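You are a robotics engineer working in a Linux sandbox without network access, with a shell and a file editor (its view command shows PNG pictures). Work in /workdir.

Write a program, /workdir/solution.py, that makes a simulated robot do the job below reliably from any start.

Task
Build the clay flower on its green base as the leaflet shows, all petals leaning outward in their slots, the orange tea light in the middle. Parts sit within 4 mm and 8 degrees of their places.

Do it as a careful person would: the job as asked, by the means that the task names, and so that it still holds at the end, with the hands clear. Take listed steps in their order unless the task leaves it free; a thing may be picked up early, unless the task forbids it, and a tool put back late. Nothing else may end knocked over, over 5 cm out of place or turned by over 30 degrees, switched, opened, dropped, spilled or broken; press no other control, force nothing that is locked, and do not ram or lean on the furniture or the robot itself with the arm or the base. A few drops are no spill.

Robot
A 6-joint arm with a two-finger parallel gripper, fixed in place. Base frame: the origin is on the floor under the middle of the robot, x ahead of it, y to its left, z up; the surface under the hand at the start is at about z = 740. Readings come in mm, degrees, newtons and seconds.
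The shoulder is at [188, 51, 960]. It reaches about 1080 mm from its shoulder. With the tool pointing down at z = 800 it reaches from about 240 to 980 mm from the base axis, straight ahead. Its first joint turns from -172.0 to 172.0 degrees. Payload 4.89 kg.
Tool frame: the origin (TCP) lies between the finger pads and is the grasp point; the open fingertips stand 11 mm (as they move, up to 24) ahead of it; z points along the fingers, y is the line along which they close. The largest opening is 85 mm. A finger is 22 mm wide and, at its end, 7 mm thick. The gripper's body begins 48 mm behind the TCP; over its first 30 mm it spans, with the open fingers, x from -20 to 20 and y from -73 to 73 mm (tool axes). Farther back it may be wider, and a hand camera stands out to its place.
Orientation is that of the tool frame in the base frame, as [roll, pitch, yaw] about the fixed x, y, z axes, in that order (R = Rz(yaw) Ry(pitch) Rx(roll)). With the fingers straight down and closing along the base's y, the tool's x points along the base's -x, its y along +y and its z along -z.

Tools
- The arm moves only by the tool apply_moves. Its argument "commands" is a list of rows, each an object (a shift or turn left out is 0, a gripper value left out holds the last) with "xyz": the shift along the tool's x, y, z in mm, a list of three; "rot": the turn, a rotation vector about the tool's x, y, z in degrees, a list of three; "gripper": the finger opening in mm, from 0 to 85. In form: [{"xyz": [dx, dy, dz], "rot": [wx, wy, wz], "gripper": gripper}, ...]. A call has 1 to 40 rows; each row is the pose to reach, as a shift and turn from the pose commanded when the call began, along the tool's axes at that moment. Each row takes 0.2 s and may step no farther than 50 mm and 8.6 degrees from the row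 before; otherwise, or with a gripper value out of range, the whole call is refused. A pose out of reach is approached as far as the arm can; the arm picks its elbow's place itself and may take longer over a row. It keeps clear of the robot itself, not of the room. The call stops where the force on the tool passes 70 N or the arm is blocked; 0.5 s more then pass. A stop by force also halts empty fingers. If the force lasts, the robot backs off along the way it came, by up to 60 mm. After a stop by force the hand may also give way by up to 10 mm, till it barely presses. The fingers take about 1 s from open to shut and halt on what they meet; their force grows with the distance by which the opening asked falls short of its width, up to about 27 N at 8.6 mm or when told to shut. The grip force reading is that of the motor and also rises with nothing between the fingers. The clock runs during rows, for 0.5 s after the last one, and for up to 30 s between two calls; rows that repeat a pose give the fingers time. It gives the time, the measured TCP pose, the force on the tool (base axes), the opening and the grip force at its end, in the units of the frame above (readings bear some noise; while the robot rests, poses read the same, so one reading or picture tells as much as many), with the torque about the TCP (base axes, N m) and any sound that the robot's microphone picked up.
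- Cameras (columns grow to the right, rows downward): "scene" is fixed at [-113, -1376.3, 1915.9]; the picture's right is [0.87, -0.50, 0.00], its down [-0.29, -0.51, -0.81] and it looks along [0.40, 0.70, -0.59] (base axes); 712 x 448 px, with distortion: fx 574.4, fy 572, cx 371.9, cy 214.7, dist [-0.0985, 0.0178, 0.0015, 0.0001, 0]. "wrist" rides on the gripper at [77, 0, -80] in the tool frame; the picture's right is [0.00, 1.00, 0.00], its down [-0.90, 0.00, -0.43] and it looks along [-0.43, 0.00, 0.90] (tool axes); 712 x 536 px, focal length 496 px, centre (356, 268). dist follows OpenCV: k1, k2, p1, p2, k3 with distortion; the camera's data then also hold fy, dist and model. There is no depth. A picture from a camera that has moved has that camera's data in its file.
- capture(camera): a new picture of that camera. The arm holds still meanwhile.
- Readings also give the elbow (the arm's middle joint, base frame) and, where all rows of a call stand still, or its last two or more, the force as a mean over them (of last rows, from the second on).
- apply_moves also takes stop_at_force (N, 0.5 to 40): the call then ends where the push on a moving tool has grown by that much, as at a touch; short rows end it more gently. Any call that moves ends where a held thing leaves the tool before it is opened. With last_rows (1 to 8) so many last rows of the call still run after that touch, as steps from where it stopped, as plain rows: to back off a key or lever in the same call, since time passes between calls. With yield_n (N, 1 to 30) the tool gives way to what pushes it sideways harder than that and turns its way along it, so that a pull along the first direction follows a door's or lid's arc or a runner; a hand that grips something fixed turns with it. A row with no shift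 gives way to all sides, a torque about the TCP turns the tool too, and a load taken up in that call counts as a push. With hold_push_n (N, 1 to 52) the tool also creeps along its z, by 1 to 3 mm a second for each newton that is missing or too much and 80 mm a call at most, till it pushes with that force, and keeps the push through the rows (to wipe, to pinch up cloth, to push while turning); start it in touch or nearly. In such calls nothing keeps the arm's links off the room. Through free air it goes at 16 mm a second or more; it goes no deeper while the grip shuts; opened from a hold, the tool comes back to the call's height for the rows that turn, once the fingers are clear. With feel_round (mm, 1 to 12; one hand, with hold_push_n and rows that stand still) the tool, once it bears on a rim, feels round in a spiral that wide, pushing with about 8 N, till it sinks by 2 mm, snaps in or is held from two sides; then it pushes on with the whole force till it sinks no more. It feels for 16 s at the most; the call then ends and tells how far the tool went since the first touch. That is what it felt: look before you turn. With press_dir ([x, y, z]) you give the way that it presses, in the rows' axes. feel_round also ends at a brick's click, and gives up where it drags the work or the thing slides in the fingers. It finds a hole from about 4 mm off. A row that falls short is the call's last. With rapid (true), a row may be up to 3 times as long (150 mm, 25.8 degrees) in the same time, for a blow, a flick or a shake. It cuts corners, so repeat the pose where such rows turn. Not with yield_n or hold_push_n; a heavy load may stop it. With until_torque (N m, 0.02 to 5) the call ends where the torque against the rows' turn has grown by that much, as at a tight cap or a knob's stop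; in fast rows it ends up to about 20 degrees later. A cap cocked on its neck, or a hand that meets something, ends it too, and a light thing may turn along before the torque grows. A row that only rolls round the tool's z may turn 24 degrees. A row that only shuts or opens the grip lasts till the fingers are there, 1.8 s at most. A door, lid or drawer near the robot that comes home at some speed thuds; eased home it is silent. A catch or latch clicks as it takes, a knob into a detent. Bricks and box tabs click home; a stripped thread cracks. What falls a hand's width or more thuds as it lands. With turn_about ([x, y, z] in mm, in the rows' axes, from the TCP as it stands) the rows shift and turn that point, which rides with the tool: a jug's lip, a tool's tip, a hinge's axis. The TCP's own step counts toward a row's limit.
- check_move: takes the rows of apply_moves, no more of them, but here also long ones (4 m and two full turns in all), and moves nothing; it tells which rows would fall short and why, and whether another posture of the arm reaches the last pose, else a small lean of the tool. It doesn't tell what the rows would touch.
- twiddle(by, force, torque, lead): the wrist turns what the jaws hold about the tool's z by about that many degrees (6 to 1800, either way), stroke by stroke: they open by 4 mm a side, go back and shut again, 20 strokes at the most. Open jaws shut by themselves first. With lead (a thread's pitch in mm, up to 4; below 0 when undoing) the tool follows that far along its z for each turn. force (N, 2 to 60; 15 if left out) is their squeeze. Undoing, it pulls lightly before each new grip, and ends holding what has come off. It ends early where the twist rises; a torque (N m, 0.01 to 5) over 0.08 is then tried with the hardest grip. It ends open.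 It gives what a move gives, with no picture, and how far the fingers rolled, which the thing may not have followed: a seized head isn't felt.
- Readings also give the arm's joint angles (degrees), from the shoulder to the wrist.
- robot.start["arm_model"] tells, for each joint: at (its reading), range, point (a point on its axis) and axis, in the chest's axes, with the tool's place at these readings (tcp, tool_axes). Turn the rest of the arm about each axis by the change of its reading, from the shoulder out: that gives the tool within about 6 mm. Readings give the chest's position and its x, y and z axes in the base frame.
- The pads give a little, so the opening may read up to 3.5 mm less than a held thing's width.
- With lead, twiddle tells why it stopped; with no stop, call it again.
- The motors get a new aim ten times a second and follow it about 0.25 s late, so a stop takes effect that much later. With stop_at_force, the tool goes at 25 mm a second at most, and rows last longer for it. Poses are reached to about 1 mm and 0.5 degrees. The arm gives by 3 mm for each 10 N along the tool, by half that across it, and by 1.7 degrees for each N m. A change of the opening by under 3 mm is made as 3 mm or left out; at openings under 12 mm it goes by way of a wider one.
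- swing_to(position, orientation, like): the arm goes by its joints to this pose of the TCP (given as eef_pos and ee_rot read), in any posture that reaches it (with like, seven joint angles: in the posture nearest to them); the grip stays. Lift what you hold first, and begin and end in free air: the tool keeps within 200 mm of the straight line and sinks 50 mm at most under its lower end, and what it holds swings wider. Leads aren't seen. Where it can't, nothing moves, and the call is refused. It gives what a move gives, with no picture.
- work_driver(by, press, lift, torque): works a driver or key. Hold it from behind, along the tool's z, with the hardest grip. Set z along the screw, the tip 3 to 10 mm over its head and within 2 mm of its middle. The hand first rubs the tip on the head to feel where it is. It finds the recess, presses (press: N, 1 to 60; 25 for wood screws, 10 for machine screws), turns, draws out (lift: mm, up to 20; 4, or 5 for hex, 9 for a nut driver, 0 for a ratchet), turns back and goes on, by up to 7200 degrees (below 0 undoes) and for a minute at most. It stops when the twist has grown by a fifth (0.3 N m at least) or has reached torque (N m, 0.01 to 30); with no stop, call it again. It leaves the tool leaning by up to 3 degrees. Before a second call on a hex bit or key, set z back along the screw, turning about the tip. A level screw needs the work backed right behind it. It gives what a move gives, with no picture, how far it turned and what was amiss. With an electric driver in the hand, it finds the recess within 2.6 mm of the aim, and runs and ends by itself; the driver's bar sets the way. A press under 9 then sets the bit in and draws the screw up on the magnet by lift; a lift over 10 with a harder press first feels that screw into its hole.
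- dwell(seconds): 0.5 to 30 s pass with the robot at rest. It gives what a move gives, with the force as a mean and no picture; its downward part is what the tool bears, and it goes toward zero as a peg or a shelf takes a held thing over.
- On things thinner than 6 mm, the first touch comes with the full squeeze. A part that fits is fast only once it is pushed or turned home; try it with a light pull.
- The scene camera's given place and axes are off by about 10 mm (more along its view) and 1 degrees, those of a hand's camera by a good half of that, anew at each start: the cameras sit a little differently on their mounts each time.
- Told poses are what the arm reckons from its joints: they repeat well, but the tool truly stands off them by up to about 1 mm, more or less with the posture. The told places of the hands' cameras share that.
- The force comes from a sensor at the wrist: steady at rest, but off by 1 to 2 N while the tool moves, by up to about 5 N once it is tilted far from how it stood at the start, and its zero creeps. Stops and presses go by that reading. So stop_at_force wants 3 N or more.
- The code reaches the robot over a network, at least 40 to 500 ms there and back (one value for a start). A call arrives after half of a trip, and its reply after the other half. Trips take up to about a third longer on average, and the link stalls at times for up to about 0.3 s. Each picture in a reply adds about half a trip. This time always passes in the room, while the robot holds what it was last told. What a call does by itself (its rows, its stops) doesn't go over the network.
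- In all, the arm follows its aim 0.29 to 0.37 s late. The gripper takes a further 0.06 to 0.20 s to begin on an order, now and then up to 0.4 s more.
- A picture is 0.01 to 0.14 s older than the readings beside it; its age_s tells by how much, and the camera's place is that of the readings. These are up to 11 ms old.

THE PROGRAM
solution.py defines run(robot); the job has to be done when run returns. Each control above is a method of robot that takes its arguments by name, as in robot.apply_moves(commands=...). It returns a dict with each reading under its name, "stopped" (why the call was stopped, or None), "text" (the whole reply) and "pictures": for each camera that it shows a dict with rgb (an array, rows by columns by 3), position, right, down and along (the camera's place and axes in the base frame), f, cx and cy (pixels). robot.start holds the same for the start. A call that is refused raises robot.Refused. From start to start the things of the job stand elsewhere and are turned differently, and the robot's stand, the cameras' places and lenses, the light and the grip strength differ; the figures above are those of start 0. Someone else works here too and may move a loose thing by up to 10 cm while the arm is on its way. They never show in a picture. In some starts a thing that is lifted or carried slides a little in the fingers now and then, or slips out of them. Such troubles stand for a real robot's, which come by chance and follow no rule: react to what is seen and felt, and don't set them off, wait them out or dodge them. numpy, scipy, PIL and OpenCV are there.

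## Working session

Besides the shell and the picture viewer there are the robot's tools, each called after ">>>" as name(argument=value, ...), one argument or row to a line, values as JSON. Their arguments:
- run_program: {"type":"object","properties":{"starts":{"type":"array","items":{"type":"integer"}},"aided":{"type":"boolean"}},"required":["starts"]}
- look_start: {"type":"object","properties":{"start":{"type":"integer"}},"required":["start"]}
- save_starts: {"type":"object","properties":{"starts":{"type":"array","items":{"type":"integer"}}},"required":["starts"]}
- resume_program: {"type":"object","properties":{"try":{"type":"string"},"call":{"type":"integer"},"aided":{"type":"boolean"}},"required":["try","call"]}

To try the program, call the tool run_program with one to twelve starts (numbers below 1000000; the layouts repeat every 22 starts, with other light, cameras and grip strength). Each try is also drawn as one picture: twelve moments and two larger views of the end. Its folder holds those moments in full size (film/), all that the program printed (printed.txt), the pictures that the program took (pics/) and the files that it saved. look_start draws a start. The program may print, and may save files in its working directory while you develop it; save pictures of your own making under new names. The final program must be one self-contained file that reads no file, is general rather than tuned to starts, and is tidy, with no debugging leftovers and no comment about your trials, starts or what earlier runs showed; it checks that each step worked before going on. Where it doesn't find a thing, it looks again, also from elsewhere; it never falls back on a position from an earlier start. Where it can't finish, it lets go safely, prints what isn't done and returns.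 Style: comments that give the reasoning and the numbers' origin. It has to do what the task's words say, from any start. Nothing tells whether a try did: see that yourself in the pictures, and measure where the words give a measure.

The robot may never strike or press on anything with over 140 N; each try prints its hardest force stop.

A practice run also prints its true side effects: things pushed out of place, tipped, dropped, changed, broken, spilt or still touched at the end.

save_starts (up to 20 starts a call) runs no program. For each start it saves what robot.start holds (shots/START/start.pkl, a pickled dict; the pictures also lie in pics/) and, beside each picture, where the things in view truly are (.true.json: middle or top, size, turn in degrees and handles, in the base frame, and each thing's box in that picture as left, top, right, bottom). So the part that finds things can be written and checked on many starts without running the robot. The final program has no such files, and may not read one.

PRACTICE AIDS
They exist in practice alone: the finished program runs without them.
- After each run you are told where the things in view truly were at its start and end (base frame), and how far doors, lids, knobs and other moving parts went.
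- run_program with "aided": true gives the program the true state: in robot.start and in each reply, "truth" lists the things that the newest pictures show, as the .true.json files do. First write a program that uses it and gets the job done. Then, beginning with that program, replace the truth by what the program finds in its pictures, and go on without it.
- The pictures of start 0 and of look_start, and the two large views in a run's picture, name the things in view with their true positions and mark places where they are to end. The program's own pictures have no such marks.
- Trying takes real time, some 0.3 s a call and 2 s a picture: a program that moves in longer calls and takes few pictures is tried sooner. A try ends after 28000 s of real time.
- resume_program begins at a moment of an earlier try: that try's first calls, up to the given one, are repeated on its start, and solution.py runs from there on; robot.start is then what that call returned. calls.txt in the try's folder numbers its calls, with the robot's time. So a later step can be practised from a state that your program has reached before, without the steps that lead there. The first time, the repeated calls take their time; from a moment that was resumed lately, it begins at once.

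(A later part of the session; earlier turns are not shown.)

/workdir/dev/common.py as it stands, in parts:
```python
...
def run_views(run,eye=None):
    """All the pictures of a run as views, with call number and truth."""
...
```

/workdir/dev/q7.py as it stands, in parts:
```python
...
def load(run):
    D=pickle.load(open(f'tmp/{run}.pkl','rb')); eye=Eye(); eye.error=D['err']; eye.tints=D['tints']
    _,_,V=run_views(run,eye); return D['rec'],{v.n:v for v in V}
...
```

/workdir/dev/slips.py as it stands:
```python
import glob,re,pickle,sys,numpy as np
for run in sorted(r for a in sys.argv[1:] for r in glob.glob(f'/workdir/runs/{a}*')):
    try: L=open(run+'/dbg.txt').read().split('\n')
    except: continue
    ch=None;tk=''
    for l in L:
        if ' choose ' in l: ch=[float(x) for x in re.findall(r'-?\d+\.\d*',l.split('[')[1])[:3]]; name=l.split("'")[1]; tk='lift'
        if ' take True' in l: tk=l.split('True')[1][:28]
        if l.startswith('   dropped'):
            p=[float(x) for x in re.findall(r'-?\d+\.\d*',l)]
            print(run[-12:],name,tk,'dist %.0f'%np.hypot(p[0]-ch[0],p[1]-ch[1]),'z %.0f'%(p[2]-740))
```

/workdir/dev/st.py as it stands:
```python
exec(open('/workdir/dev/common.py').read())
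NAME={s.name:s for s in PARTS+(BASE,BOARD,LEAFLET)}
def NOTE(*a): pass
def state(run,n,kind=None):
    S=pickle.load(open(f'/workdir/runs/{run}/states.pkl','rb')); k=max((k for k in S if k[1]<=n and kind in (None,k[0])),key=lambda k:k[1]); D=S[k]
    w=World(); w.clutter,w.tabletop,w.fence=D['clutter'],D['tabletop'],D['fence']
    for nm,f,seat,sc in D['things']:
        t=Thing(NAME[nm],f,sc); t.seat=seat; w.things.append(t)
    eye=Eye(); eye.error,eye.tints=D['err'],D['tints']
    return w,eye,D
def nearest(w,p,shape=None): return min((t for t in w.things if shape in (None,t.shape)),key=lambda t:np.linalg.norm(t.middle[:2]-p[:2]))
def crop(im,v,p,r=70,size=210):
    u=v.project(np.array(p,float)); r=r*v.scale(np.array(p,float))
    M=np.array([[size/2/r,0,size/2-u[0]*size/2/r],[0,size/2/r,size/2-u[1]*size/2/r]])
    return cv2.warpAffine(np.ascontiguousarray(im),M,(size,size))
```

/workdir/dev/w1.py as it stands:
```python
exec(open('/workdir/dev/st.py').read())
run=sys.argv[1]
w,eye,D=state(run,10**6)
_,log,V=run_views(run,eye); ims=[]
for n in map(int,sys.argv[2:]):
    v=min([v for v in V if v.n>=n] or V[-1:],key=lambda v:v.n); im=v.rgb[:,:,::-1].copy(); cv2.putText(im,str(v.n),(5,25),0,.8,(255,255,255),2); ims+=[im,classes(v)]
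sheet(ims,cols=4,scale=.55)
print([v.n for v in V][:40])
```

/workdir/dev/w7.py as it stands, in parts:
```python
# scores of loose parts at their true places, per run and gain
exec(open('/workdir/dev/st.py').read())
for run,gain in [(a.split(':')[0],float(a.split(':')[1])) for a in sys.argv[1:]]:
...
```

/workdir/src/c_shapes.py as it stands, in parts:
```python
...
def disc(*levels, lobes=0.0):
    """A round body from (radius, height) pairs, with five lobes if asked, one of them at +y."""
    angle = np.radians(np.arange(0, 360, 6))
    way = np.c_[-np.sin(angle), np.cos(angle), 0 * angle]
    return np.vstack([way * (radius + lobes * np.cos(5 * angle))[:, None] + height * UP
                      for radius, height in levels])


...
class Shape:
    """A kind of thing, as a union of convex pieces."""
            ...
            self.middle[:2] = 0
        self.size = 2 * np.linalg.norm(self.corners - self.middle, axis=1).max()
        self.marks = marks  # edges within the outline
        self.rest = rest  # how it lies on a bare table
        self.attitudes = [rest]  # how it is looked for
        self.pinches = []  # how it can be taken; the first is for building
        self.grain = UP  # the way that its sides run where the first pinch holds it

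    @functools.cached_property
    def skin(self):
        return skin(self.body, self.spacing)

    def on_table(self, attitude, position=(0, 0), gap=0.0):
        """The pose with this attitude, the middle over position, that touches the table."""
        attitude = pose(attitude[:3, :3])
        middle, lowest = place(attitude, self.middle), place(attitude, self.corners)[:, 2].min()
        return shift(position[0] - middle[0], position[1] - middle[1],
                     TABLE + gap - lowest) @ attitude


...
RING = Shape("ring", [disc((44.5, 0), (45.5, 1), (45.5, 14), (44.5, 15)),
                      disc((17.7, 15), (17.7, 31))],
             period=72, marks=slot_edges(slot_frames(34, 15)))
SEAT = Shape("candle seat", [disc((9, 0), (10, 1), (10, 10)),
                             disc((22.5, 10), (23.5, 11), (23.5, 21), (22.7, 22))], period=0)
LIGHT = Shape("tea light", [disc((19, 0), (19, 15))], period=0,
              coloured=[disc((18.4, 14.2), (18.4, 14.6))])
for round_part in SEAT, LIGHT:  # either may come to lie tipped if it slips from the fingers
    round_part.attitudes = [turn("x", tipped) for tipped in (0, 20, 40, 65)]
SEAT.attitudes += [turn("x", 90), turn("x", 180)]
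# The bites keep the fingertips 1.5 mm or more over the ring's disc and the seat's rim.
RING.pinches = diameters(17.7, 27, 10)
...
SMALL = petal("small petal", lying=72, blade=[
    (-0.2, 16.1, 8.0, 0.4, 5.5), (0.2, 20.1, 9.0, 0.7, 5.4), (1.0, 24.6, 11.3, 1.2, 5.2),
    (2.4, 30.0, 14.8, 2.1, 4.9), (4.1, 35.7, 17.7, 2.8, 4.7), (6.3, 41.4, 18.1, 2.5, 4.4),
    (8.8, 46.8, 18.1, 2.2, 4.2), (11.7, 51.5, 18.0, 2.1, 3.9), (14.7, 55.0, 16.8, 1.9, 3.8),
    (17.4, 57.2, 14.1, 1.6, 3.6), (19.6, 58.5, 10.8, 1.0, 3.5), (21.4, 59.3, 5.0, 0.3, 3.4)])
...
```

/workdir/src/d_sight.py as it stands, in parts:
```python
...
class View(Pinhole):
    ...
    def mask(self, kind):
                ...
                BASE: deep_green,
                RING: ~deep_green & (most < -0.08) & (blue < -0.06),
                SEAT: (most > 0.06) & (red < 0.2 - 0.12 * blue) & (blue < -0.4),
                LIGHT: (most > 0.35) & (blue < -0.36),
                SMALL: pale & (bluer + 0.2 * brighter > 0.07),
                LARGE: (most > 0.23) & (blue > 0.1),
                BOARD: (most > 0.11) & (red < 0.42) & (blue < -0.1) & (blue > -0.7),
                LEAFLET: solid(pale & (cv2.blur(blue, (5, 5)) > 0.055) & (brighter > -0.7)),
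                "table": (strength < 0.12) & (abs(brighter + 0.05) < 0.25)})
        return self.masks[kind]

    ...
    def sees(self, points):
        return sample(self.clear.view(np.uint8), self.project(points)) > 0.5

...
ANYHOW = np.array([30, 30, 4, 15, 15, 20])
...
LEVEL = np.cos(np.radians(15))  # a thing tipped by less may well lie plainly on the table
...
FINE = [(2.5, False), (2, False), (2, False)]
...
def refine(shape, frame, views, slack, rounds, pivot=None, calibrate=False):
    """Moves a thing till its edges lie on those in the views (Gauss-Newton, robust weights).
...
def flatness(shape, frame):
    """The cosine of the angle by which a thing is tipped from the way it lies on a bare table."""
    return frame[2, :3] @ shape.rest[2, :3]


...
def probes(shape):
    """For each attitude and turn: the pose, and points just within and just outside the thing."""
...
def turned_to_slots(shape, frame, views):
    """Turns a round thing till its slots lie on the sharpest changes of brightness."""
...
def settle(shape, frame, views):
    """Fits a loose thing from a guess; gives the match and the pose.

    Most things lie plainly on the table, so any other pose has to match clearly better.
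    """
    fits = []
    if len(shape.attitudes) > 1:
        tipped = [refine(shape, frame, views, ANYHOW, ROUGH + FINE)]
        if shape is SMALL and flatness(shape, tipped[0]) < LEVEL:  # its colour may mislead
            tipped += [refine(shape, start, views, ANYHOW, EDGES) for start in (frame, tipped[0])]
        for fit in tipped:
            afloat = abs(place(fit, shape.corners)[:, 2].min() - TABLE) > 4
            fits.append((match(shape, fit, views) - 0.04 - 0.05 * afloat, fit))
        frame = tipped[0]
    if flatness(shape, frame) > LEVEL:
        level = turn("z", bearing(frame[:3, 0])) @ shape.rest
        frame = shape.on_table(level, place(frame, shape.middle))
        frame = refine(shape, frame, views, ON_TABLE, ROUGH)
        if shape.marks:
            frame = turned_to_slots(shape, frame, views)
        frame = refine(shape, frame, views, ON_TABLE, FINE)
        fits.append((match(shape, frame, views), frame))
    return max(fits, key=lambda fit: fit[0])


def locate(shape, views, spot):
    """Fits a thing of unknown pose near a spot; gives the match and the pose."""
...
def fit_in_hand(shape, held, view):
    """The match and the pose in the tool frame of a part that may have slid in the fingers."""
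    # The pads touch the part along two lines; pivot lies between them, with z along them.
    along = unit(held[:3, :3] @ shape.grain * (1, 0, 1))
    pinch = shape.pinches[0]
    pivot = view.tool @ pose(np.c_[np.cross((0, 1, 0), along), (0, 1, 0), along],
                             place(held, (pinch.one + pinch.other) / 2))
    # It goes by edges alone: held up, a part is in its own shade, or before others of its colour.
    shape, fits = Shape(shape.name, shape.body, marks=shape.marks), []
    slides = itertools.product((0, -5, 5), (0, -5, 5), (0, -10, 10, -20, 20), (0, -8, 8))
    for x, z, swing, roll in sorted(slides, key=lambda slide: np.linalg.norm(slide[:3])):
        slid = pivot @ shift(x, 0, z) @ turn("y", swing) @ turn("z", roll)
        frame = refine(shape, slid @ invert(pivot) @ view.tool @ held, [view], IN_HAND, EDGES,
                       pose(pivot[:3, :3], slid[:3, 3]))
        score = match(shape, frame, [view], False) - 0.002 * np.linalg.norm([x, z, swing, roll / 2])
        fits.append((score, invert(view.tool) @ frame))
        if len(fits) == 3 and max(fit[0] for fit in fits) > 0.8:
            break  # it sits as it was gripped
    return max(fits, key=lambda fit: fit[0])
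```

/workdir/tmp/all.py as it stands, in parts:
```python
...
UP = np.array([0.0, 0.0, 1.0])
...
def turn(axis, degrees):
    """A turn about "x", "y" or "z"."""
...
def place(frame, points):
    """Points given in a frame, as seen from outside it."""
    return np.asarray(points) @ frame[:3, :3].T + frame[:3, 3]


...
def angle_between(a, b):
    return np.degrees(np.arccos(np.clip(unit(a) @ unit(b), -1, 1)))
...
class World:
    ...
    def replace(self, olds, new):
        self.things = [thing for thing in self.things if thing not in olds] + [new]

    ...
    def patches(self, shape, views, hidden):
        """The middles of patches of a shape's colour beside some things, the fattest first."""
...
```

```bash
cd /workdir; python dev/slips.py 01 02 030 033 035 042 | awk '{print}' | cut -c1-110; cat dev/inject.py; grep -h "dropped\|choose" runs/031*/dbg.txt | grep -A1 dropped | grep -v "^--" | cut -c1-120
```

```text
/019_start16 large petal  toll 0.0 cost 0.67 lean 40  dist 24 z 180
s/022_start7 small petal lift dist 2 z 55
s/022_start7 large petal lift dist 14 z 92
s/022_start7 large petal lift dist 3 z 53
/023_start17 small petal lift dist 27 z 76
/023_start20 small petal lift dist 1 z 45
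/023_start20 small petal lift dist 3 z 49
/025_start12 ring lift dist 1 z 91
/025_start14 small petal lift dist 26 z 66
/025_start14 small petal lift dist 24 z 75
/026_start14 small petal lift dist 25 z 76
/026_start14 large petal lift dist 23 z 75
/026_start19 ring lift dist 0 z 90
/026_start19 large petal  toll 1.2 cost 7.59 lean 40  dist 116 z 141
/027_start51 small petal lift dist 24 z 72
/027_start51 large petal lift dist 11 z 86
/027_start53 ring lift dist 1 z 88
/027_start53 large petal  toll 1.2 cost 3.57 lean 61  dist 237 z 85
/030_start70 ring lift dist 1 z 89
/030_start72 small petal lift dist 23 z 69
/030_start72 large petal  toll 0.0 cost 0.62 lean 40  dist 23 z 200
/030_start72 large petal lift dist 24 z 75
/030_start73 small petal  toll 1.2 cost 6.68 lean 25  dist 55 z 30
033_start107 large petal  toll 0.0 cost 0.78 lean 40  dist 24 z 200
/033_start95 small petal  toll 0.0 cost 1.27 lean 55  dist 32 z 179
/033_start97 small petal lift dist 20 z 79
042_start228 ring  toll 0.0 cost 0.24 lean 0 c dist 201 z 119
042_start256 candle seat lift dist 0 z 78
042_start256 small petal lift dist 23 z 68
042_start273 small petal lift dist 33 z 71
042_start283 small petal lift dist 33 z 73
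042_start313 small petal  toll 0.0 cost 1.05 lean 55  dist 51 z 180


# ======== development only: lets go of parts over the flower
_ins = Builder.insert; _done = set(); _rng = []
def _insert(self, goal, target, offsets):
    if not _rng: _rng.append(np.random.default_rng(int(abs(self.hand.eye.error[0, 3]) * 1e4)))
    rng, stage, hand = _rng[0], len(self.world.flower), self.hand
    if stage not in _done and rng.random() < 0.3:
        _done.add(stage)
        off = np.r_[rng.normal(0, 14, 2), rng.uniform(0, 40)]
        hand.move(shift(*off) @ hand.tool); name = hand.load.shape.name
        hand.let_go(hand.opening + 12); dbg('   ALERT injected', name, off)
        raise Dropped('injected')
    _done.add(stage)
    return _ins(self, goal, target, offsets)
Builder.insert = _insert
   dropped [ 678.1 -110.2  878.9]
#141 t258 choose ('candle seat', [667.0, -127.0, 786.0], 'tilt', '37', 'score 0.83')
   dropped [703.1 -88.4 881.2]
#58 t108 choose ('ring', [62.0, 632.0, 756.0], 'tilt', '0', 'score 0.70')
   dropped [401.9 617.6 889.1]
#246 t502 choose ('small petal', [387.0, 652.0, 764.0], 'tilt', '74', 'score 0.70')
   dropped [457.9 557.1 885.3]
#307 t622 choose ('small petal', [487.0, 505.0, 755.0], 'tilt', '95', 'score 0.88')
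   dropped [439.5 525.7 882.2]
#388 t794 choose ('small petal', [437.0, 481.0, 756.0], 'tilt', '96', 'score 0.79')
   dropped [354.9 604.6 870.9]
#521 t1063 choose ('large petal', [317.0, 619.0, 743.0], 'tilt', '52', 'score 0.84')
   dropped [514.2 574.6 894.1]
#179 t328 choose ('small petal', [551.0, 710.0, 744.0], 'tilt', '72', 'score 0.75')
   dropped [473.4 553.1 884.5]
#256 t479 choose ('small petal', [398.0, 515.0, 744.0], 'tilt', '72', 'score 0.83')
   dropped [456.8 584.7 887.1]
#328 t622 choose ('small petal', [677.0, 566.0, 744.0], 'tilt', '72', 'score 0.77')
   dropped [547.7 490.  894.2]
#602 t1187 choose ('large petal', [569.0, 460.0, 754.0], 'tilt', '139', 'score 0.71')
   dropped [485.2 620.7 894.4]
#192 t435 choose ('small petal', [640.0, 220.0, 743.0], 'tilt', '72', 'score 0.87')
```

```bash
cd /workdir; grep -l "injected tea" runs/031*/dbg.txt; for r in $(grep -l "injected tea" runs/031*/dbg.txt); do grep -A14 "injected tea" $r | cut -c1-140; done
```

```text
runs/031_start0/dbg.txt
   ALERT injected tea light [24.13  6.17  2.61]
   dropped [703.1 -88.4 881.2]
   base [ 0.11 -0.04 -0.13] 0.87
   ring [-0.4   0.24  0.31] 0.84
   parts ca 0.82/1.0/0
#190 t345 inspect 
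#251 t471 search ('tea light', array([703.1, -88.4, 740. ]))
#311 t593 search ('tea light', array([703.1, -88.4, 740. ]))
#388 t773 search ('tea light', array([703.1, -88.4, 740. ]))
#447 t896 search ('tea light', array([703.1, -88.4, 740. ]))
#514 t1051 search ('tea light', array([703.1, -88.4, 740. ]))
   ALERT stuck a tea light can't be found
#600 t1234 search ('tea light', array([703.1, -88.4, 740. ]))
#667 t1378 search ('tea light', array([703.1, -88.4, 740. ]))
#727 t1511 search ('tea light', array([703.1, -88.4, 740. ]))
```

```bash
cd /workdir; python dev/w1.py 031_start0 188 190 192 195 >/dev/null; python - <<'E'
exec(open('/workdir/dev/common.py').read())
_,log=pickle.load(open('runs/031_start0/log.pkl','rb'))
for n in (190,195):
  for k in range(n-1,n+3):
    if log[k][2].get('truth'): print(k+1,[t for t in log[k][2]['truth'] if 'tea' in t['name']]); break
E
```

```text
190 [{'name': 'orange tea light', 'centre': [777.0, -66.0, 747.0], 'size': [38.0, 38.0, 15.0], 'yaw': 41.0, 'tilt': 180, 'foot_top_z': [740.0, 755.0]}]
195 [{'name': 'orange tea light', 'centre': [777.0, -66.0, 747.0], 'size': [38.0, 38.0, 15.0], 'yaw': 41.0, 'tilt': 180, 'foot_top_z': [740.0, 755.0]}]
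```

View /workdir/tmp/a.png

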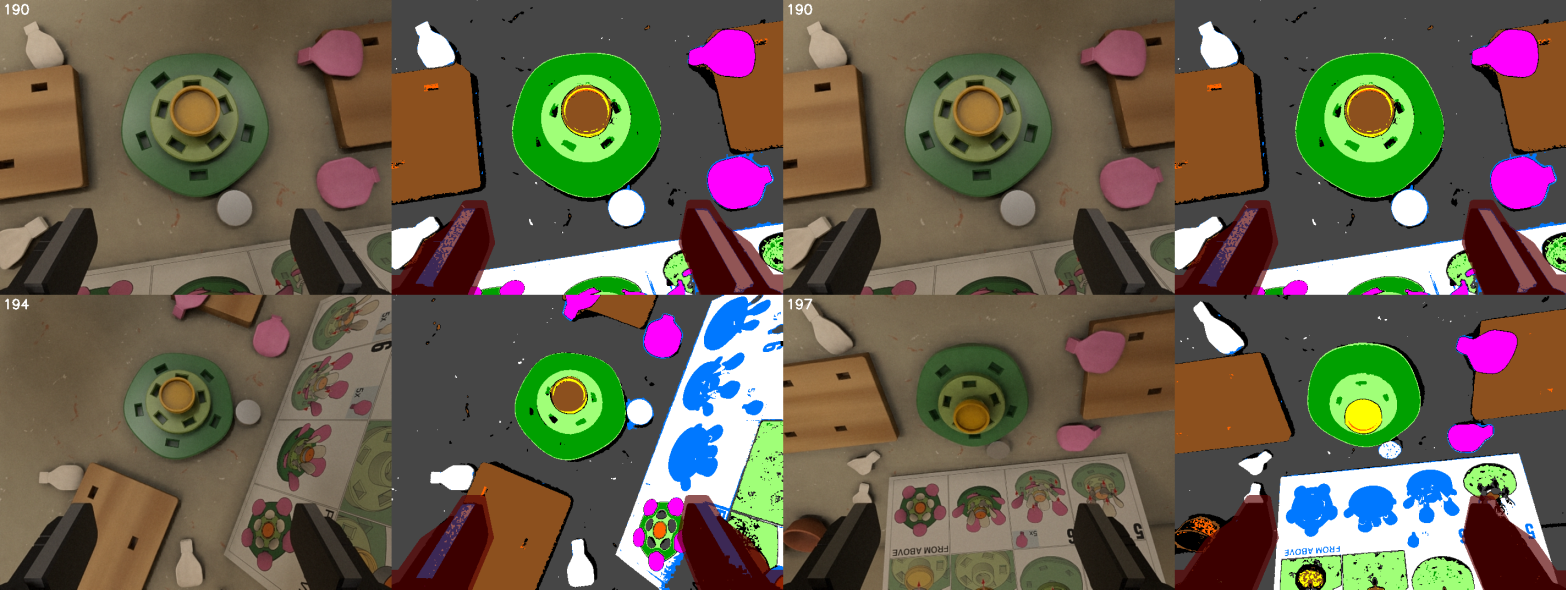

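```bash
cd /workdir; cp -r src src_042; cat dev/mkresume.py; cat dev/main.py | head -8; python - <<'E'
def edit(p,*pairs):
    p='src/'+p; s=open(p).read()
    for a,b in pairs:
        assert s.count(a)==1,(p,a,s.count(a))
        s=s.replace(a,b)
    open(p,'w').write(s.rstrip('\n')+'\n')
edit('c_shapes.py',('''for round_part in SEAT, LIGHT:  # either may come to lie tipped if it slips from the fingers
    round_part.attitudes = [turn("x", tipped) for tipped in (0, 20, 40, 65)]
SEAT.attitudes += [turn("x", 90), turn("x", 180)]
''','''CUP = Shape("upturned tea light", LIGHT.body, period=0)  # all that shows then is pale metal
# A round part may come to lie tipped if it slips from the fingers.
for round_part, tips in ((RING, (0, 15, 30)), (SEAT, (0, 20, 40, 65, 90, 180)),
                         (LIGHT, (0, 20, 40, 65)), (CUP, (0, 20))):
    round_part.attitudes = [turn("x", tipped) for tipped in tips]
'''),('''    def on_table(self''','''    @functools.cached_property
    def whole(self):
        """The same with all of its outline, whatever its colour, for fits by edges alone."""
        return Shape(self.name, self.body, marks=self.marks)

    def on_table(self'''))
edit('d_sight.py',('''                "table": (strength < 0.12) & (abs(brighter + 0.05) < 0.25)})
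''','''                CUP: pale & (bluer > 0.07),
                "table": (strength < 0.12) & (abs(brighter + 0.05) < 0.25)})
'''),('''        if shape is SMALL and flatness(shape, tipped[0]) < LEVEL:  # its colour may mislead
''','''        if shape.marks:
            tipped = [refine(shape, turned_to_slots(shape, tipped[0], views), views, ANYHOW, FINE)]
        if shape is SMALL and flatness(shape, tipped[0]) < LEVEL:  # its colour may mislead
'''),('''    shape, fits = Shape(shape.name, shape.body, marks=shape.marks), []
''','''    shape, fits = shape.whole, []
'''))
E
cat > dev/w9.py <<'E'
exec(open('/workdir/dev/st.py').read())
w,eye,D=state('031_start0',10**6); _,log,V=run_views('031_start0',eye)
c=np.array([777,-66,747.]); rows=[]
for pieces in (LIGHT.body,[disc((19,14.5),(19,15))]):
    CUP.pieces=pieces; probes.cache_clear(); r=[]
    for a,b in zip(V,V[1:]):
        if 186<a.n<420 and b.n-a.n<5 and a.sees(c[None])[0] and b.sees(c[None])[0]:
            s,f=locate(CUP,[a,b],c+(5,5,0)); r.append('%d %.2f %.1f %.0f'%(a.n,s,np.linalg.norm(place(f,CUP.middle)-c),angle_between(f[:3,2],UP)))
    print(r)
    a,b=[v for v in V if v.n>=188][:2]
    print([(p[:2].round(),round(locate(CUP,[a,b],p)[0],2)) for p in w.patches(CUP,[a,b],[])])
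E
python dev/w9.py
```

```text
"""mkresume.py RUN CALL : a dev build that goes on from a stored state"""
import sys,pickle,os,base64,zlib,numpy as np
run,n=sys.argv[1],int(sys.argv[2])
p=f'/workdir/runs/{run}/states.pkl'
if os.path.exists(p):
    S=pickle.load(open(p,'rb')); k=max((k for k in S if k[1]<=n),key=lambda k:k[1]); print('state',k); D=S[k]
else: D=pickle.load(open(f'/workdir/tmp/w_{run}.pkl','rb'))
os.system('sh /workdir/dev/mk.sh')
open('/workdir/solution.py','a').write("""
import base64, zlib
_D = pickle.loads(zlib.decompress(base64.b64decode(%r)))
def _survey(self):
    w, D = self.world, _D; NAME = {s.name: s for s in PARTS + (BASE, BOARD, LEAFLET)}
    w.clutter, w.tabletop, w.fence = D['clutter'], D['tabletop'], D['fence']
    for n, f, seat, sc in D['things']:
        t = Thing(NAME[n], f, sc); t.seat = seat; w.things.append(t)
    self.hand.eye.error, self.hand.eye.tints = D['err'], D['tints']; self.hand.asked = D.get('asked', 85)
    self.cells = D.get('cells') or [polar(outward(w.base.middle) + s, r) for s in (-32, 0, 32) for r in (460, 820)]
Scout.survey = _survey
""" % base64.b64encode(zlib.compress(pickle.dumps(D))))
_run = run
def run(robot):
    rec = Recorder(robot)
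    try: _run(rec)
    except Exception: print(traceback.format_exc()[-600:]); dbg(traceback.format_exc())
    rec.save(); pickle.dump(STATES, open('states.pkl', 'wb'))
['190 0.72 1.4 0', '194 0.52 1.7 0', '197 0.21 5.0 27', '200 0.57 0.7 0', '209 0.16 8.4 20', '254 0.62 1.5 3', '257 0.69 1.3 0', '260 0.71 0.6 0', '263 0.49 0.9 0', '266 0.18 7.6 0', '329 0.54 1.2 0', '332 0.25 6.3 16', '335 0.61 3.1 0', '339 0.57 0.9 0', '391 0.54 1.6 1', '394 0.37 5.5 19', '396 0.50 3.7 11', '399 0.43 1.0 0', '402 0.09 8.4 29', '405 0.20 2.5 0']
[(array([778., -66.]), np.float64(0.74)), (array([ 571., -255.]), np.float64(0.41)), (array([ 836., -151.]), np.float64(0.25)), (array([778., -65.]), np.float64(0.74)), (array([838., -53.]), np.float64(0.23)), (array([ 570., -255.]), np.float64(0.41)), (array([ 832., -118.]), np.float64(0.16)), (array([831., -47.]), np.float64(0.22)), (array([830., -94.]), np.float64(0.26)), (array([ 828., -184.]), np.float64(0.24))]
['190 0.86 2.0 7', '194 0.72 2.1 3', '197 0.41 1.4 4', '200 0.62 0.7 4', '209 0.51 0.6 0', '254 0.80 0.7 5', '257 0.85 1.1 0', '260 0.82 1.1 6', '263 0.57 2.9 6', '266 0.24 1.1 0', '329 0.69 1.2 0', '332 0.58 2.2 0', '335 0.76 1.1 0', '339 0.79 0.6 6', '391 0.71 1.9 0', '394 0.66 2.2 0', '396 0.77 1.8 0', '399 0.59 2.6 5', '402 0.35 2.3 0', '405 0.39 1.3 0']
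[(array([778., -66.]), np.float64(0.86)), (array([ 571., -255.]), np.float64(0.45)), (array([ 836., -151.]), np.float64(0.23)), (array([778., -65.]), np.float64(0.86)), (array([838., -53.]), np.float64(0.22)), (array([ 570., -255.]), np.float64(0.45)), (array([ 832., -118.]), np.float64(0.18)), (array([831., -47.]), np.float64(0.22)), (array([830., -94.]), np.float64(0.17)), (array([ 828., -184.]), np.float64(0.23))]
```

```bash
cd /workdir; cat > dev/w9.py <<'E'
exec(open('/workdir/dev/st.py').read())
w,eye,D=state('031_start0',10**6); _,log,V=run_views('031_start0',eye)
c=np.array([777,-66,747.]); rows=[]
for pieces in ([disc((19,14.5),(19,15))],[disc((18.6,14.6),(18.6,15))],[disc((19,12),(18.6,15))]):
  for att in (0,),(0,20):
    CUP.pieces=pieces; CUP.attitudes=[CUP.rest]+[turn('x',a) for a in att[1:]]; probes.cache_clear(); r=[]
    for a,b in zip(V,V[1:]):
        if 186<a.n<420 and b.n-a.n<5 and a.sees(c[None])[0] and b.sees(c[None])[0]:
            s,f=locate(CUP,[a,b],c+(5,5,0)); r.append('%.2f/%.0f'%(s,angle_between(f[:3,2],UP)))
    print(*r)
E
python dev/w9.py
```

```text
0.78/0 0.71/0 0.39/0 0.56/0 0.51/0 0.75/0 0.85/0 0.80/0 0.57/0 0.24/0 0.69/0 0.59/0 0.76/0 0.75/0 0.71/0 0.66/0 0.78/0 0.54/0 0.35/0 0.39/0
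0.86/7 0.72/3 0.41/4 0.62/4 0.51/0 0.80/5 0.85/0 0.82/6 0.57/6 0.24/0 0.69/0 0.58/0 0.76/0 0.79/6 0.71/0 0.66/0 0.77/0 0.59/5 0.35/0 0.39/0
0.95/0 0.78/0 0.44/0 0.69/0 0.52/0 0.85/0 0.90/0 0.90/0 0.63/0 0.25/0 0.73/0 0.62/0 0.84/0 0.84/0 0.77/0 0.70/0 0.85/0 0.61/0 0.34/0 0.41/0
0.95/0 0.78/0 0.44/0 0.69/0 0.52/0 0.85/0 0.89/0 0.90/0 0.64/2 0.25/0 0.73/0 0.62/0 0.85/0 0.83/0 0.77/0 0.70/0 0.85/0 0.64/2 0.34/0 0.41/0
0.82/0 0.66/0 0.35/0 0.56/0 0.45/0 0.69/0 0.80/0 0.76/0 0.57/0 0.24/0 0.69/0 0.54/0 0.75/0 0.71/0 0.70/0 0.62/0 0.75/0 0.59/0 0.34/0 0.36/0
0.92/9 0.70/7 0.41/7 0.61/8 0.45/0 0.78/8 0.84/5 0.76/4 0.57/8 0.24/0 0.69/0 0.54/0 0.74/0 0.78/9 0.70/0 0.63/4 0.77/8 0.63/8 0.34/0 0.38/6
```

```bash
cd /workdir; ls; ls src dev; wc -l src/*; cat dev/mk.sh dev/final.sh; diff -r src src_042
```

```text
dbg.txt
dev
pics
runs
shots
solution.py
src
src_018
src_019
src_026
src_027
src_033
src_034
src_042
src_v1
start0
tmp
dev:
calib_tex.py
col.py
common.py
e1.py
e2.py
e3.py
e4.py
e5.py
e6.py
e7.py
final.sh
fitpetal.py
geo.py
inject.py
lg.py
lib0.py
lint.py
main.py
mk.sh
mkresume.py
moved.py
note.py
orth.py
p0.py
p1.py
p2.py
pics.py
q1.py
q10.py
q11.py
q2.py
q3.py
q4.py
q5.py
q6.py
q7.py
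q8.py
q9.py
r1.py
r2.py
r3.py
r4.py
r5.py
r6.py
rep.py
rounds.py
rp.py
slips.py
st.py
stops.py
t1.py
t1b.py
t1c.py
t1d.py
t2.py
t3.py
t4.py
t5.py
t6.py
t7.py
t8.py
t9.py
tolls.py
tr.py
trace.py
u1.py
u10.py
u11.py
u2.py
u3.py
u4.py
u5.py
u6.py
u7.py
u8.py
u9.py
v1.py
v2.py
v3.py
v4.py
v5.py
v6.py
v7.py
w1.py
w2.py
w3.py
w4.py
w5.py
w6.py
w7.py
w8.py
w9.py

src:
a_head.py
b_arm.py
c_shapes.py
d_sight.py
e_world.py
f_space.py
g_plan.py
h_hand.py
i_scout.py
j_job.py
   100 src/a_head.py
    74 src/b_arm.py
   185 src/c_shapes.py
   434 src/d_sight.py
   313 src/e_world.py
   146 src/f_space.py
   207 src/g_plan.py
   127 src/h_hand.py
   163 src/i_scout.py
   253 src/j_job.py
  2002 total
cd /workdir; cat src/*.py dev/trace.py dev/note.py dev/main.py > solution.py
cd /workdir
cat src/*.py | grep -v '^ *NOTE(' > tmp/final.py
python dev/lint.py tmp/final.py
diff -r src/c_shapes.py src_042/c_shapes.py
85,89d84
<     @functools.cached_property
<     def whole(self):
<         """The same with all of its outline, whatever its colour, for fits by edges alone."""
<         return Shape(self.name, self.body, marks=self.marks)
< 
146,150c141,143
< CUP = Shape("upturned tea light", LIGHT.body, period=0)  # all that shows then is pale metal
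< # A round part may come to lie tipped if it slips from the fingers.
< for round_part, tips in ((RING, (0, 15, 30)), (SEAT, (0, 20, 40, 65, 90, 180)),
<                          (LIGHT, (0, 20, 40, 65)), (CUP, (0, 20))):
<     round_part.attitudes = [turn("x", tipped) for tipped in tips]
---
> for round_part in SEAT, LIGHT:  # either may come to lie tipped if it slips from the fingers
>     round_part.attitudes = [turn("x", tipped) for tipped in (0, 20, 40, 65)]
> SEAT.attitudes += [turn("x", 90), turn("x", 180)]
diff -r src/d_sight.py src_042/d_sight.py
153d152
<                 CUP: pale & (bluer > 0.07),
381,382d379
<         if shape.marks:
<             tipped = [refine(shape, turned_to_slots(shape, tipped[0], views), views, ANYHOW, FINE)]
424c421
<     shape, fits = shape.whole, []
---
>     shape, fits = Shape(shape.name, shape.body, marks=shape.marks), []
```

```bash
cd /workdir; cat src/a_head.py src/b_arm.py src/c_shapes.py
```

```text
"""Builds the clay flower in the leaflet's order: ring, candle seat, tea light, small petals,
large petals.

The robot surveys the table and finds things by fitting their outlines to the wrist camera's
pictures. For each part it then plans a grip that keeps clear of all else; a part that lies
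awkwardly is first moved or pushed to a better place. Over the seat it aims by a last picture,
lowers the part by feel, and checks the whole flower in new pictures before it goes on.

Lengths are in mm, angles in degrees, and a pose is a 4 x 4 matrix in the robot's base frame.
"""
import collections
import contextlib
import copy
import functools
import itertools

import cv2
import numpy as np
from scipy.ndimage import map_coordinates
from scipy.spatial import ConvexHull
from scipy.spatial.transform import Rotation

TABLE = 740.0  # height of the table top, from the robot's description
UP = np.array([0.0, 0.0, 1.0])


# ---------------------------------------------------------------- poses

def pose(rotation=None, position=(0, 0, 0)):
    result = np.eye(4)
    if rotation is not None:
        result[:3, :3] = rotation
    result[:3, 3] = position
    return result


def shift(x=0.0, y=0.0, z=0.0):
    return pose(None, (x, y, z))


def turn(axis, degrees):
    """A turn about "x", "y" or "z"."""
    c, s = np.cos(np.radians(degrees)), np.sin(np.radians(degrees))
    i, j = {"x": (1, 2), "y": (2, 0), "z": (0, 1)}[axis]
    result = np.eye(4)
    result[i, i], result[i, j], result[j, i], result[j, j] = c, -s, s, c
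    return result


def invert(frame):
    return pose(frame[:3, :3].T, -frame[:3, :3].T @ frame[:3, 3])


def place(frame, points):
    """Points given in a frame, as seen from outside it."""
    return np.asarray(points) @ frame[:3, :3].T + frame[:3, 3]


def grounded(points):
    """The places on the table under some points."""
    return points * (1, 1, 0) + TABLE * UP


def to_step(frame):
    """A pose as six numbers: its shift and its rotation vector."""
    return np.r_[frame[:3, 3], np.degrees(cv2.Rodrigues(frame[:3, :3])[0].ravel())]


def from_step(step):
    return pose(cv2.Rodrigues(np.radians(step[3:]))[0], step[:3])


def apart(a, b):
    """The distance and the angle between two poses."""
    step = to_step(invert(a) @ b)
    return np.linalg.norm(step[:3]), np.linalg.norm(step[3:])


def between(a, b, share):
    return a @ from_step(to_step(invert(a) @ b) * share)


def unit(vector):
    return vector / np.linalg.norm(vector, axis=-1, keepdims=True)


def bearing(vector):
    return np.degrees(np.arctan2(vector[1], vector[0]))


def heading(degrees):
    return turn("z", degrees)[:3, 0]


def wrap(angle, period=360.0):
    return (angle + period / 2) % period - period / 2


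def angle_between(a, b):
    return np.degrees(np.arccos(np.clip(unit(a) @ unit(b), -1, 1)))
# ---------------------------------------------------------------- the arm

# Link sizes and joint ranges as in robot.start["arm_model"]; its third joint is fixed, and is
# left out here.
SHOULDER = np.array([60.0, 0.0, 960.0])
UPPER_ARM, FOREARM, WRIST_ASIDE, WRIST_AHEAD, HAND = 425.0, 392.2, 134.0, 100.0, 242.0
# The elbow keeps off both ends of its range, since stretched it is slow to follow and folded it
# brings the wrist against the robot's own body. The fifth joint keeps off its singular ends.
# The first two keep the upper arm off the robot's mast, as found with check_move.
JOINT_LOW = np.array([-92.0, -14.0, 8.0, -60.0, 20.0, -174.3])
JOINT_HIGH = np.array([115.0, 105.0, 152.0, 265.0, 160.0, 174.3])
DOWN = turn("y", 180)  # fingers down, the camera on the side of -x
# The wrist camera in the tool frame and the largest opening, from the robot's description.
CAMERA = shift(77, 0, -80) @ turn("y", -25.5) @ turn("z", 90)
WIDE = 85


def arm_frames(q):
    """The frames of the elbow, the first wrist joint, the wrist's middle and the tool."""
    elbow = shift(*SHOULDER) @ turn("z", q[0]) @ turn("y", q[1]) @ shift(z=UPPER_ARM)
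    first = elbow @ turn("y", q[2]) @ shift(z=FOREARM) @ turn("y", -q[3])
    middle = first @ shift(WRIST_AHEAD, WRIST_ASIDE) @ turn("x", 90 - q[4])
    return elbow, first, middle, middle @ shift(z=-HAND) @ turn("z", -q[5]) @ DOWN


def joints_for(tool, slack=0.0):
    """The joint angles for a tool pose in the posture that the arm starts in, or None."""
    wrist = tool[:3, 3] - HAND * tool[:3, 2] - SHOULDER
    radius = np.hypot(wrist[0], wrist[1])
    if radius < 2 * WRIST_ASIDE:  # too close by the robot's own column
        return None
    swing = bearing(wrist) - np.degrees(np.arcsin(WRIST_ASIDE / radius))
    rest = turn("z", -swing) @ tool @ DOWN
    pitch = np.arctan2(rest[0, 2], rest[2, 2])
    ahead = np.sqrt(radius ** 2 - WRIST_ASIDE ** 2) - WRIST_AHEAD * np.cos(pitch)
    above = wrist[2] + WRIST_AHEAD * np.sin(pitch)
    cosine = (ahead ** 2 + above ** 2 - UPPER_ARM ** 2 - FOREARM ** 2) / (2 * UPPER_ARM * FOREARM)
    if abs(cosine) > 1:
        return None
    bend = np.arccos(cosine)
    lean = np.arctan2(ahead, above) - np.arctan2(FOREARM * np.sin(bend),
                                                 UPPER_ARM + FOREARM * cosine)
    q = np.r_[swing, np.degrees([lean, bend, lean + bend - pitch,
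                                 np.arccos(np.clip(-rest[1, 2], -1, 1)),
                                 -np.arctan2(rest[1, 0], rest[1, 1])])]
    off_mast = q[1] - (q[0] - 110) / 3  # swung far to the left, the upper arm can't lean back
    margins = np.r_[q - JOINT_LOW, JOINT_HIGH - q, off_mast]
    return q if margins.min() >= -slack else None


def tool_pose(position, azimuth, tilt=0.0):
    """Fingers down, then swung by tilt toward the azimuth, with the camera behind them."""
    return shift(*position) @ turn("z", azimuth) @ turn("y", -tilt) @ DOWN


def view_pose(target, distance, azimuth, slant):
    """The tool pose from which the camera sees a target, slanted from upright toward azimuth.

    The target is put 7 degrees off the picture's middle, away from the fingers.
    """
    camera = tool_pose(target, azimuth, slant) @ turn("z", 90) @ shift(z=-distance)
    return camera @ turn("x", -7) @ invert(CAMERA)


def outward(position):
    """The azimuth from the arm's first joint to a place."""
    return bearing(np.asarray(position)[:2] - SHOULDER[:2])


def line(a, b, step=45.0, swivel=8.0):
    """Rows from pose a to pose b; a row may step 50 mm and 8.6 degrees at most."""
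    distance, angle = apart(a, b)
    count = max(1, int(np.ceil(max(distance / step, angle / swivel))))
    return [between(a, b, k / count) for k in range(1, count + 1)]


# ---------------------------------------------------------------- shapes
# All sizes of things were measured in close pictures from the wrist camera. A thing's frame
# has its origin in the middle of its underside, as it sits in the finished flower.

def block(xs, ys, zs):
    """The corners of a box, or the points of a grid."""
    return np.array(list(itertools.product(xs, ys, zs)), float)


def disc(*levels, lobes=0.0):
    """A round body from (radius, height) pairs, with five lobes if asked, one of them at +y."""
    angle = np.radians(np.arange(0, 360, 6))
    way = np.c_[-np.sin(angle), np.cos(angle), 0 * angle]
    return np.vstack([way * (radius + lobes * np.cos(5 * angle))[:, None] + height * UP
                      for radius, height in levels])


def skin(pieces, spacing):
    """Points all over the faces of convex pieces."""
    points = []
    for piece in pieces:
        for a, b, c in piece[ConvexHull(piece, qhull_options="QJ").simplices]:
            count = int(np.linalg.norm([a - b, b - c, c - a], axis=1).max() / spacing) + 2
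            i, j = np.tril_indices(count)
            points.append(a + (np.outer(i, b - a) + np.outer(j, c - b)) / (count - 1))
    points = np.vstack(points)
    return points[np.unique(np.round(points / spacing * 1.5), axis=0, return_index=True)[1]]


def slot_frames(radius, height):
    """Five poses round a middle, each with its y outward."""
    return [turn("z", 72 * k) @ shift(0, radius, height) for k in range(5)]


def slot_edges(slots):
    """Points on the upper and lower edges of the slots' chamfers, and their ways outward."""
    points, ways = [], []
    for slot in slots:
        for half_x, half_y, depth in (9.85, 5.85, 0.0), (8.35, 4.35, -1.5):
            for side in -1, 1:
                edge = [(x, side * half_y, depth) for x in np.linspace(-7, 7, 7)]
                edge += [(side * half_x, y, depth) for y in np.linspace(-3, 3, 4)]
                points.append(place(slot, edge))
                ways += [side * slot[:3, 1]] * 7 + [side * slot[:3, 0]] * 4
    return (np.vstack(points), np.array(ways)) if slots else None


# Two opposite points of a part, how far the fingertips may reach down past them, and a toll:
# 0 for a grip that is true enough to build with, more for one that only serves to move the part.
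Pinch = collections.namedtuple("Pinch", "one other bite toll")


def diameters(radius, height, bite, toll=0.0):
    """Pinches across a round part."""
    return [Pinch(height * UP - radius * heading(angle), height * UP + radius * heading(angle),
                  bite, toll) for angle in range(0, 180, 15)]


class Shape:
    """A kind of thing, as a union of convex pieces."""

    def __init__(self, name, pieces, count=1, period=360, rest=np.eye(4), marks=None,
                 coloured=None, spacing=2.5):
        self.name, self.count = name, count
        self.period = period  # the least turn about z that leaves it the same; 0 if round
        self.pieces = coloured or pieces  # what shows in the thing's colour
        self.corners = np.vstack(pieces)
        self.body, self.spacing = pieces, spacing
        self.middle = (self.corners.min(0) + self.corners.max(0)) / 2
        if period < 360:
            self.middle[:2] = 0
        self.size = 2 * np.linalg.norm(self.corners - self.middle, axis=1).max()
        self.marks = marks  # edges within the outline
        self.rest = rest  # how it lies on a bare table
        self.attitudes = [rest]  # how it is looked for
        self.pinches = []  # how it can be taken; the first is for building
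        self.grain = UP  # the way that its sides run where the first pinch holds it

    def skin(self):
        return skin(self.body, self.spacing)

    def whole(self):
        """The same with all of its outline, whatever its colour, for fits by edges alone."""
        return Shape(self.name, self.body, marks=self.marks)

    def on_table(self, attitude, position=(0, 0), gap=0.0):
        """The pose with this attitude, the middle over position, that touches the table."""
        attitude = pose(attitude[:3, :3])
        middle, lowest = place(attitude, self.middle), place(attitude, self.corners)[:, 2].min()
        return shift(position[0] - middle[0], position[1] - middle[1],
                     TABLE + gap - lowest) @ attitude


def petal(name, blade, lying):
    """A 16 x 8 mm tab along z, and a blade that curves out toward +y.

    Each row of blade is a cut across it: y and z of its middle, its half width, how far its
    edges are cupped inward, and its thickness. lying is the angle by which it tips to lie down.
    """
    blade = np.array(blade)
    along = unit(np.gradient(blade[:, :2], axis=0))
    halves = []
    for (y, z, half, cup, thick), (out, up) in zip(blade, along):
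        x = np.array([0, half / 2, half - thick / 2, half - thick / 7, half])
        depth = thick / 2 * np.array([1, 1, 1, 0.7, 0])
        x, depth = np.r_[x, x[:-1]], np.r_[depth, -depth[:-1]]
        depth -= cup * (x / half) ** 2
        halves.append(np.c_[x, y + depth * up, z - depth * out])
    pieces = [np.vstack([block((-6.2, 6.2), (-2.2, 2.2), (0,)),
                         block((-8, 8), (-4, 4), (1.8, 17))])]
    pieces += [np.vstack(pair) * (side, 1, 1) for pair in zip(halves, halves[1:])
               for side in (-1, 1)]
    shape = Shape(name, pieces, count=5, rest=turn("x", -lying), spacing=2.0)
    # It may also lie rolled over, or with either end up on something.
    shape.attitudes = [turn("x", raised) @ turn("y", rolled) @ shape.rest
                       for raised in (0, 20, -20) for rolled in range(0, 360, 30)]
    rim = np.array([half[4] for half in halves])
    # At the outer end of the blade's widest stretch, the fingers keep clear of its neighbours.
    widest, mirror = (rim[6] + rim[7]) / 2, np.array([-1, 1, 1])
    pairs = [(widest * mirror, widest, 0.0),  # across the blade, which leaves the tab free
             ((-8, 0, 9), (8, 0, 9), 0.5), ((0, -4, 9), (0, 4, 9), 0.7),  # the tab, both ways
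             ((0, 0, 0), rim[-1] * (0, 1, 1), 1.0)]  # from end to end
    for side in 1, mirror:  # aslant, from the tab to the rim (apt to slip), and by the faces
        pairs += [(rim[4] * mirror * side, rim[8] * side, 1.0),
                  (mirror * side * (7, 0, 1), rim[9] * side, 3.0),
                  (halves[5][1] * side, halves[5][6] * side, 1.2)]
    shape.pinches = [Pinch(np.array(a), np.array(b), 10, toll) for a, b, toll in pairs]
    shape.grain = unit((rim[7] - rim[4]) * (0, 1, 1))
    return shape


BASE = Shape("base", [disc((79, 0), (80, 2), (80, 19), (78, 21), lobes=2),
                      disc((11, 21), (11, 33))],
             period=72, marks=slot_edges(slot_frames(59, 21)))
RING = Shape("ring", [disc((44.5, 0), (45.5, 1), (45.5, 14), (44.5, 15)),
                      disc((17.7, 15), (17.7, 31))],
             period=72, marks=slot_edges(slot_frames(34, 15)))
SEAT = Shape("candle seat", [disc((9, 0), (10, 1), (10, 10)),
                             disc((22.5, 10), (23.5, 11), (23.5, 21), (22.7, 22))], period=0)
LIGHT = Shape("tea light", [disc((19, 0), (19, 15))], period=0,
              coloured=[disc((18.4, 14.2), (18.4, 14.6))])
CUP = Shape("upturned tea light", LIGHT.body, period=0)  # all that shows then is pale metal
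# A round part may come to lie tipped if it slips from the fingers.
for round_part, tips in ((RING, (0, 15, 30)), (SEAT, (0, 20, 40, 65, 90, 180)),
                         (LIGHT, (0, 20, 40, 65)), (CUP, (0, 20))):
    round_part.attitudes = [turn("x", tipped) for tipped in tips]
# The bites keep the fingertips 1.5 mm or more over the ring's disc and the seat's rim.
RING.pinches = diameters(17.7, 27, 10)
SEAT.pinches = diameters(23.5, 20, 9) + diameters(10, 3, 10, toll=0.5)
LIGHT.pinches = diameters(19, 14, 6) + diameters(19, 4, 8, toll=0.5)
SMALL = petal("small petal", lying=72, blade=[
    (-0.2, 16.1, 8.0, 0.4, 5.5), (0.2, 20.1, 9.0, 0.7, 5.4), (1.0, 24.6, 11.3, 1.2, 5.2),
    (2.4, 30.0, 14.8, 2.1, 4.9), (4.1, 35.7, 17.7, 2.8, 4.7), (6.3, 41.4, 18.1, 2.5, 4.4),
    (8.8, 46.8, 18.1, 2.2, 4.2), (11.7, 51.5, 18.0, 2.1, 3.9), (14.7, 55.0, 16.8, 1.9, 3.8),
    (17.4, 57.2, 14.1, 1.6, 3.6), (19.6, 58.5, 10.8, 1.0, 3.5), (21.4, 59.3, 5.0, 0.3, 3.4)])
LARGE = petal("large petal", lying=51.5, blade=[
    (-0.9, 12.8, 8.4, 0.4, 5.7), (0.9, 17.2, 9.2, 0.5, 5.4), (3.8, 21.8, 15.4, 1.7, 5.0),
    (8.0, 26.9, 22.9, 4.1, 4.6), (13.0, 32.1, 26.2, 5.1, 4.2), (18.2, 37.1, 26.1, 4.5, 3.7),
    (23.5, 42.0, 26.2, 3.9, 3.3), (28.7, 46.1, 25.5, 3.2, 3.0), (33.3, 49.0, 22.4, 2.2, 2.7),
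    (37.1, 50.7, 18.1, 1.4, 2.5), (40.0, 51.4, 13.2, 0.8, 2.3), (42.4, 51.7, 6.2, 0.2, 2.2)])
BOARD = Shape("drying board", [block((-127.5, 127.5), (-68.5, 68.5), (0, 20))], count=2,
              period=180, spacing=3.5)
# An A3 sheet that stands on its long edge and leans back toward +y.
LEAFLET = Shape("leaflet", [block((-210, 210), (0, 1), (0, 297))], rest=turn("x", -27), spacing=8)
PARTS = RING, SEAT, LIGHT, SMALL, LARGE  # in the leaflet's order


def fingertip(opening):
    """How far the fingertips stand ahead of the TCP; they swing on links 57 mm long."""
    return 24 - 57 + np.sqrt(57 ** 2 - (opening / 2 - 6.2) ** 2)


def finger_pieces(opening):
    """The two fingers in the tool frame: each a pad, a thicker root, a knuckle and links."""
    half, tip = opening / 2, fingertip(opening)
    finger = [block((-11, 11), (half, half + 7.5), (tip - 38, tip)),
              np.vstack([block((-8, 8), (half + 7, half + 9), (tip - 38, tip - 10)),
                         block((-8, 8), (half + 14.5,), (tip - 38, tip - 20))]),
              block((-14, 14), (half + 2, half + 31), (tip - 58, tip - 38)),
              block((-20, 20), (half / 2, 60 + half * 0.31), (-60, tip - 54))]
    return [piece * (1, side, 1) for piece in finger for side in (-1, 1)]
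```

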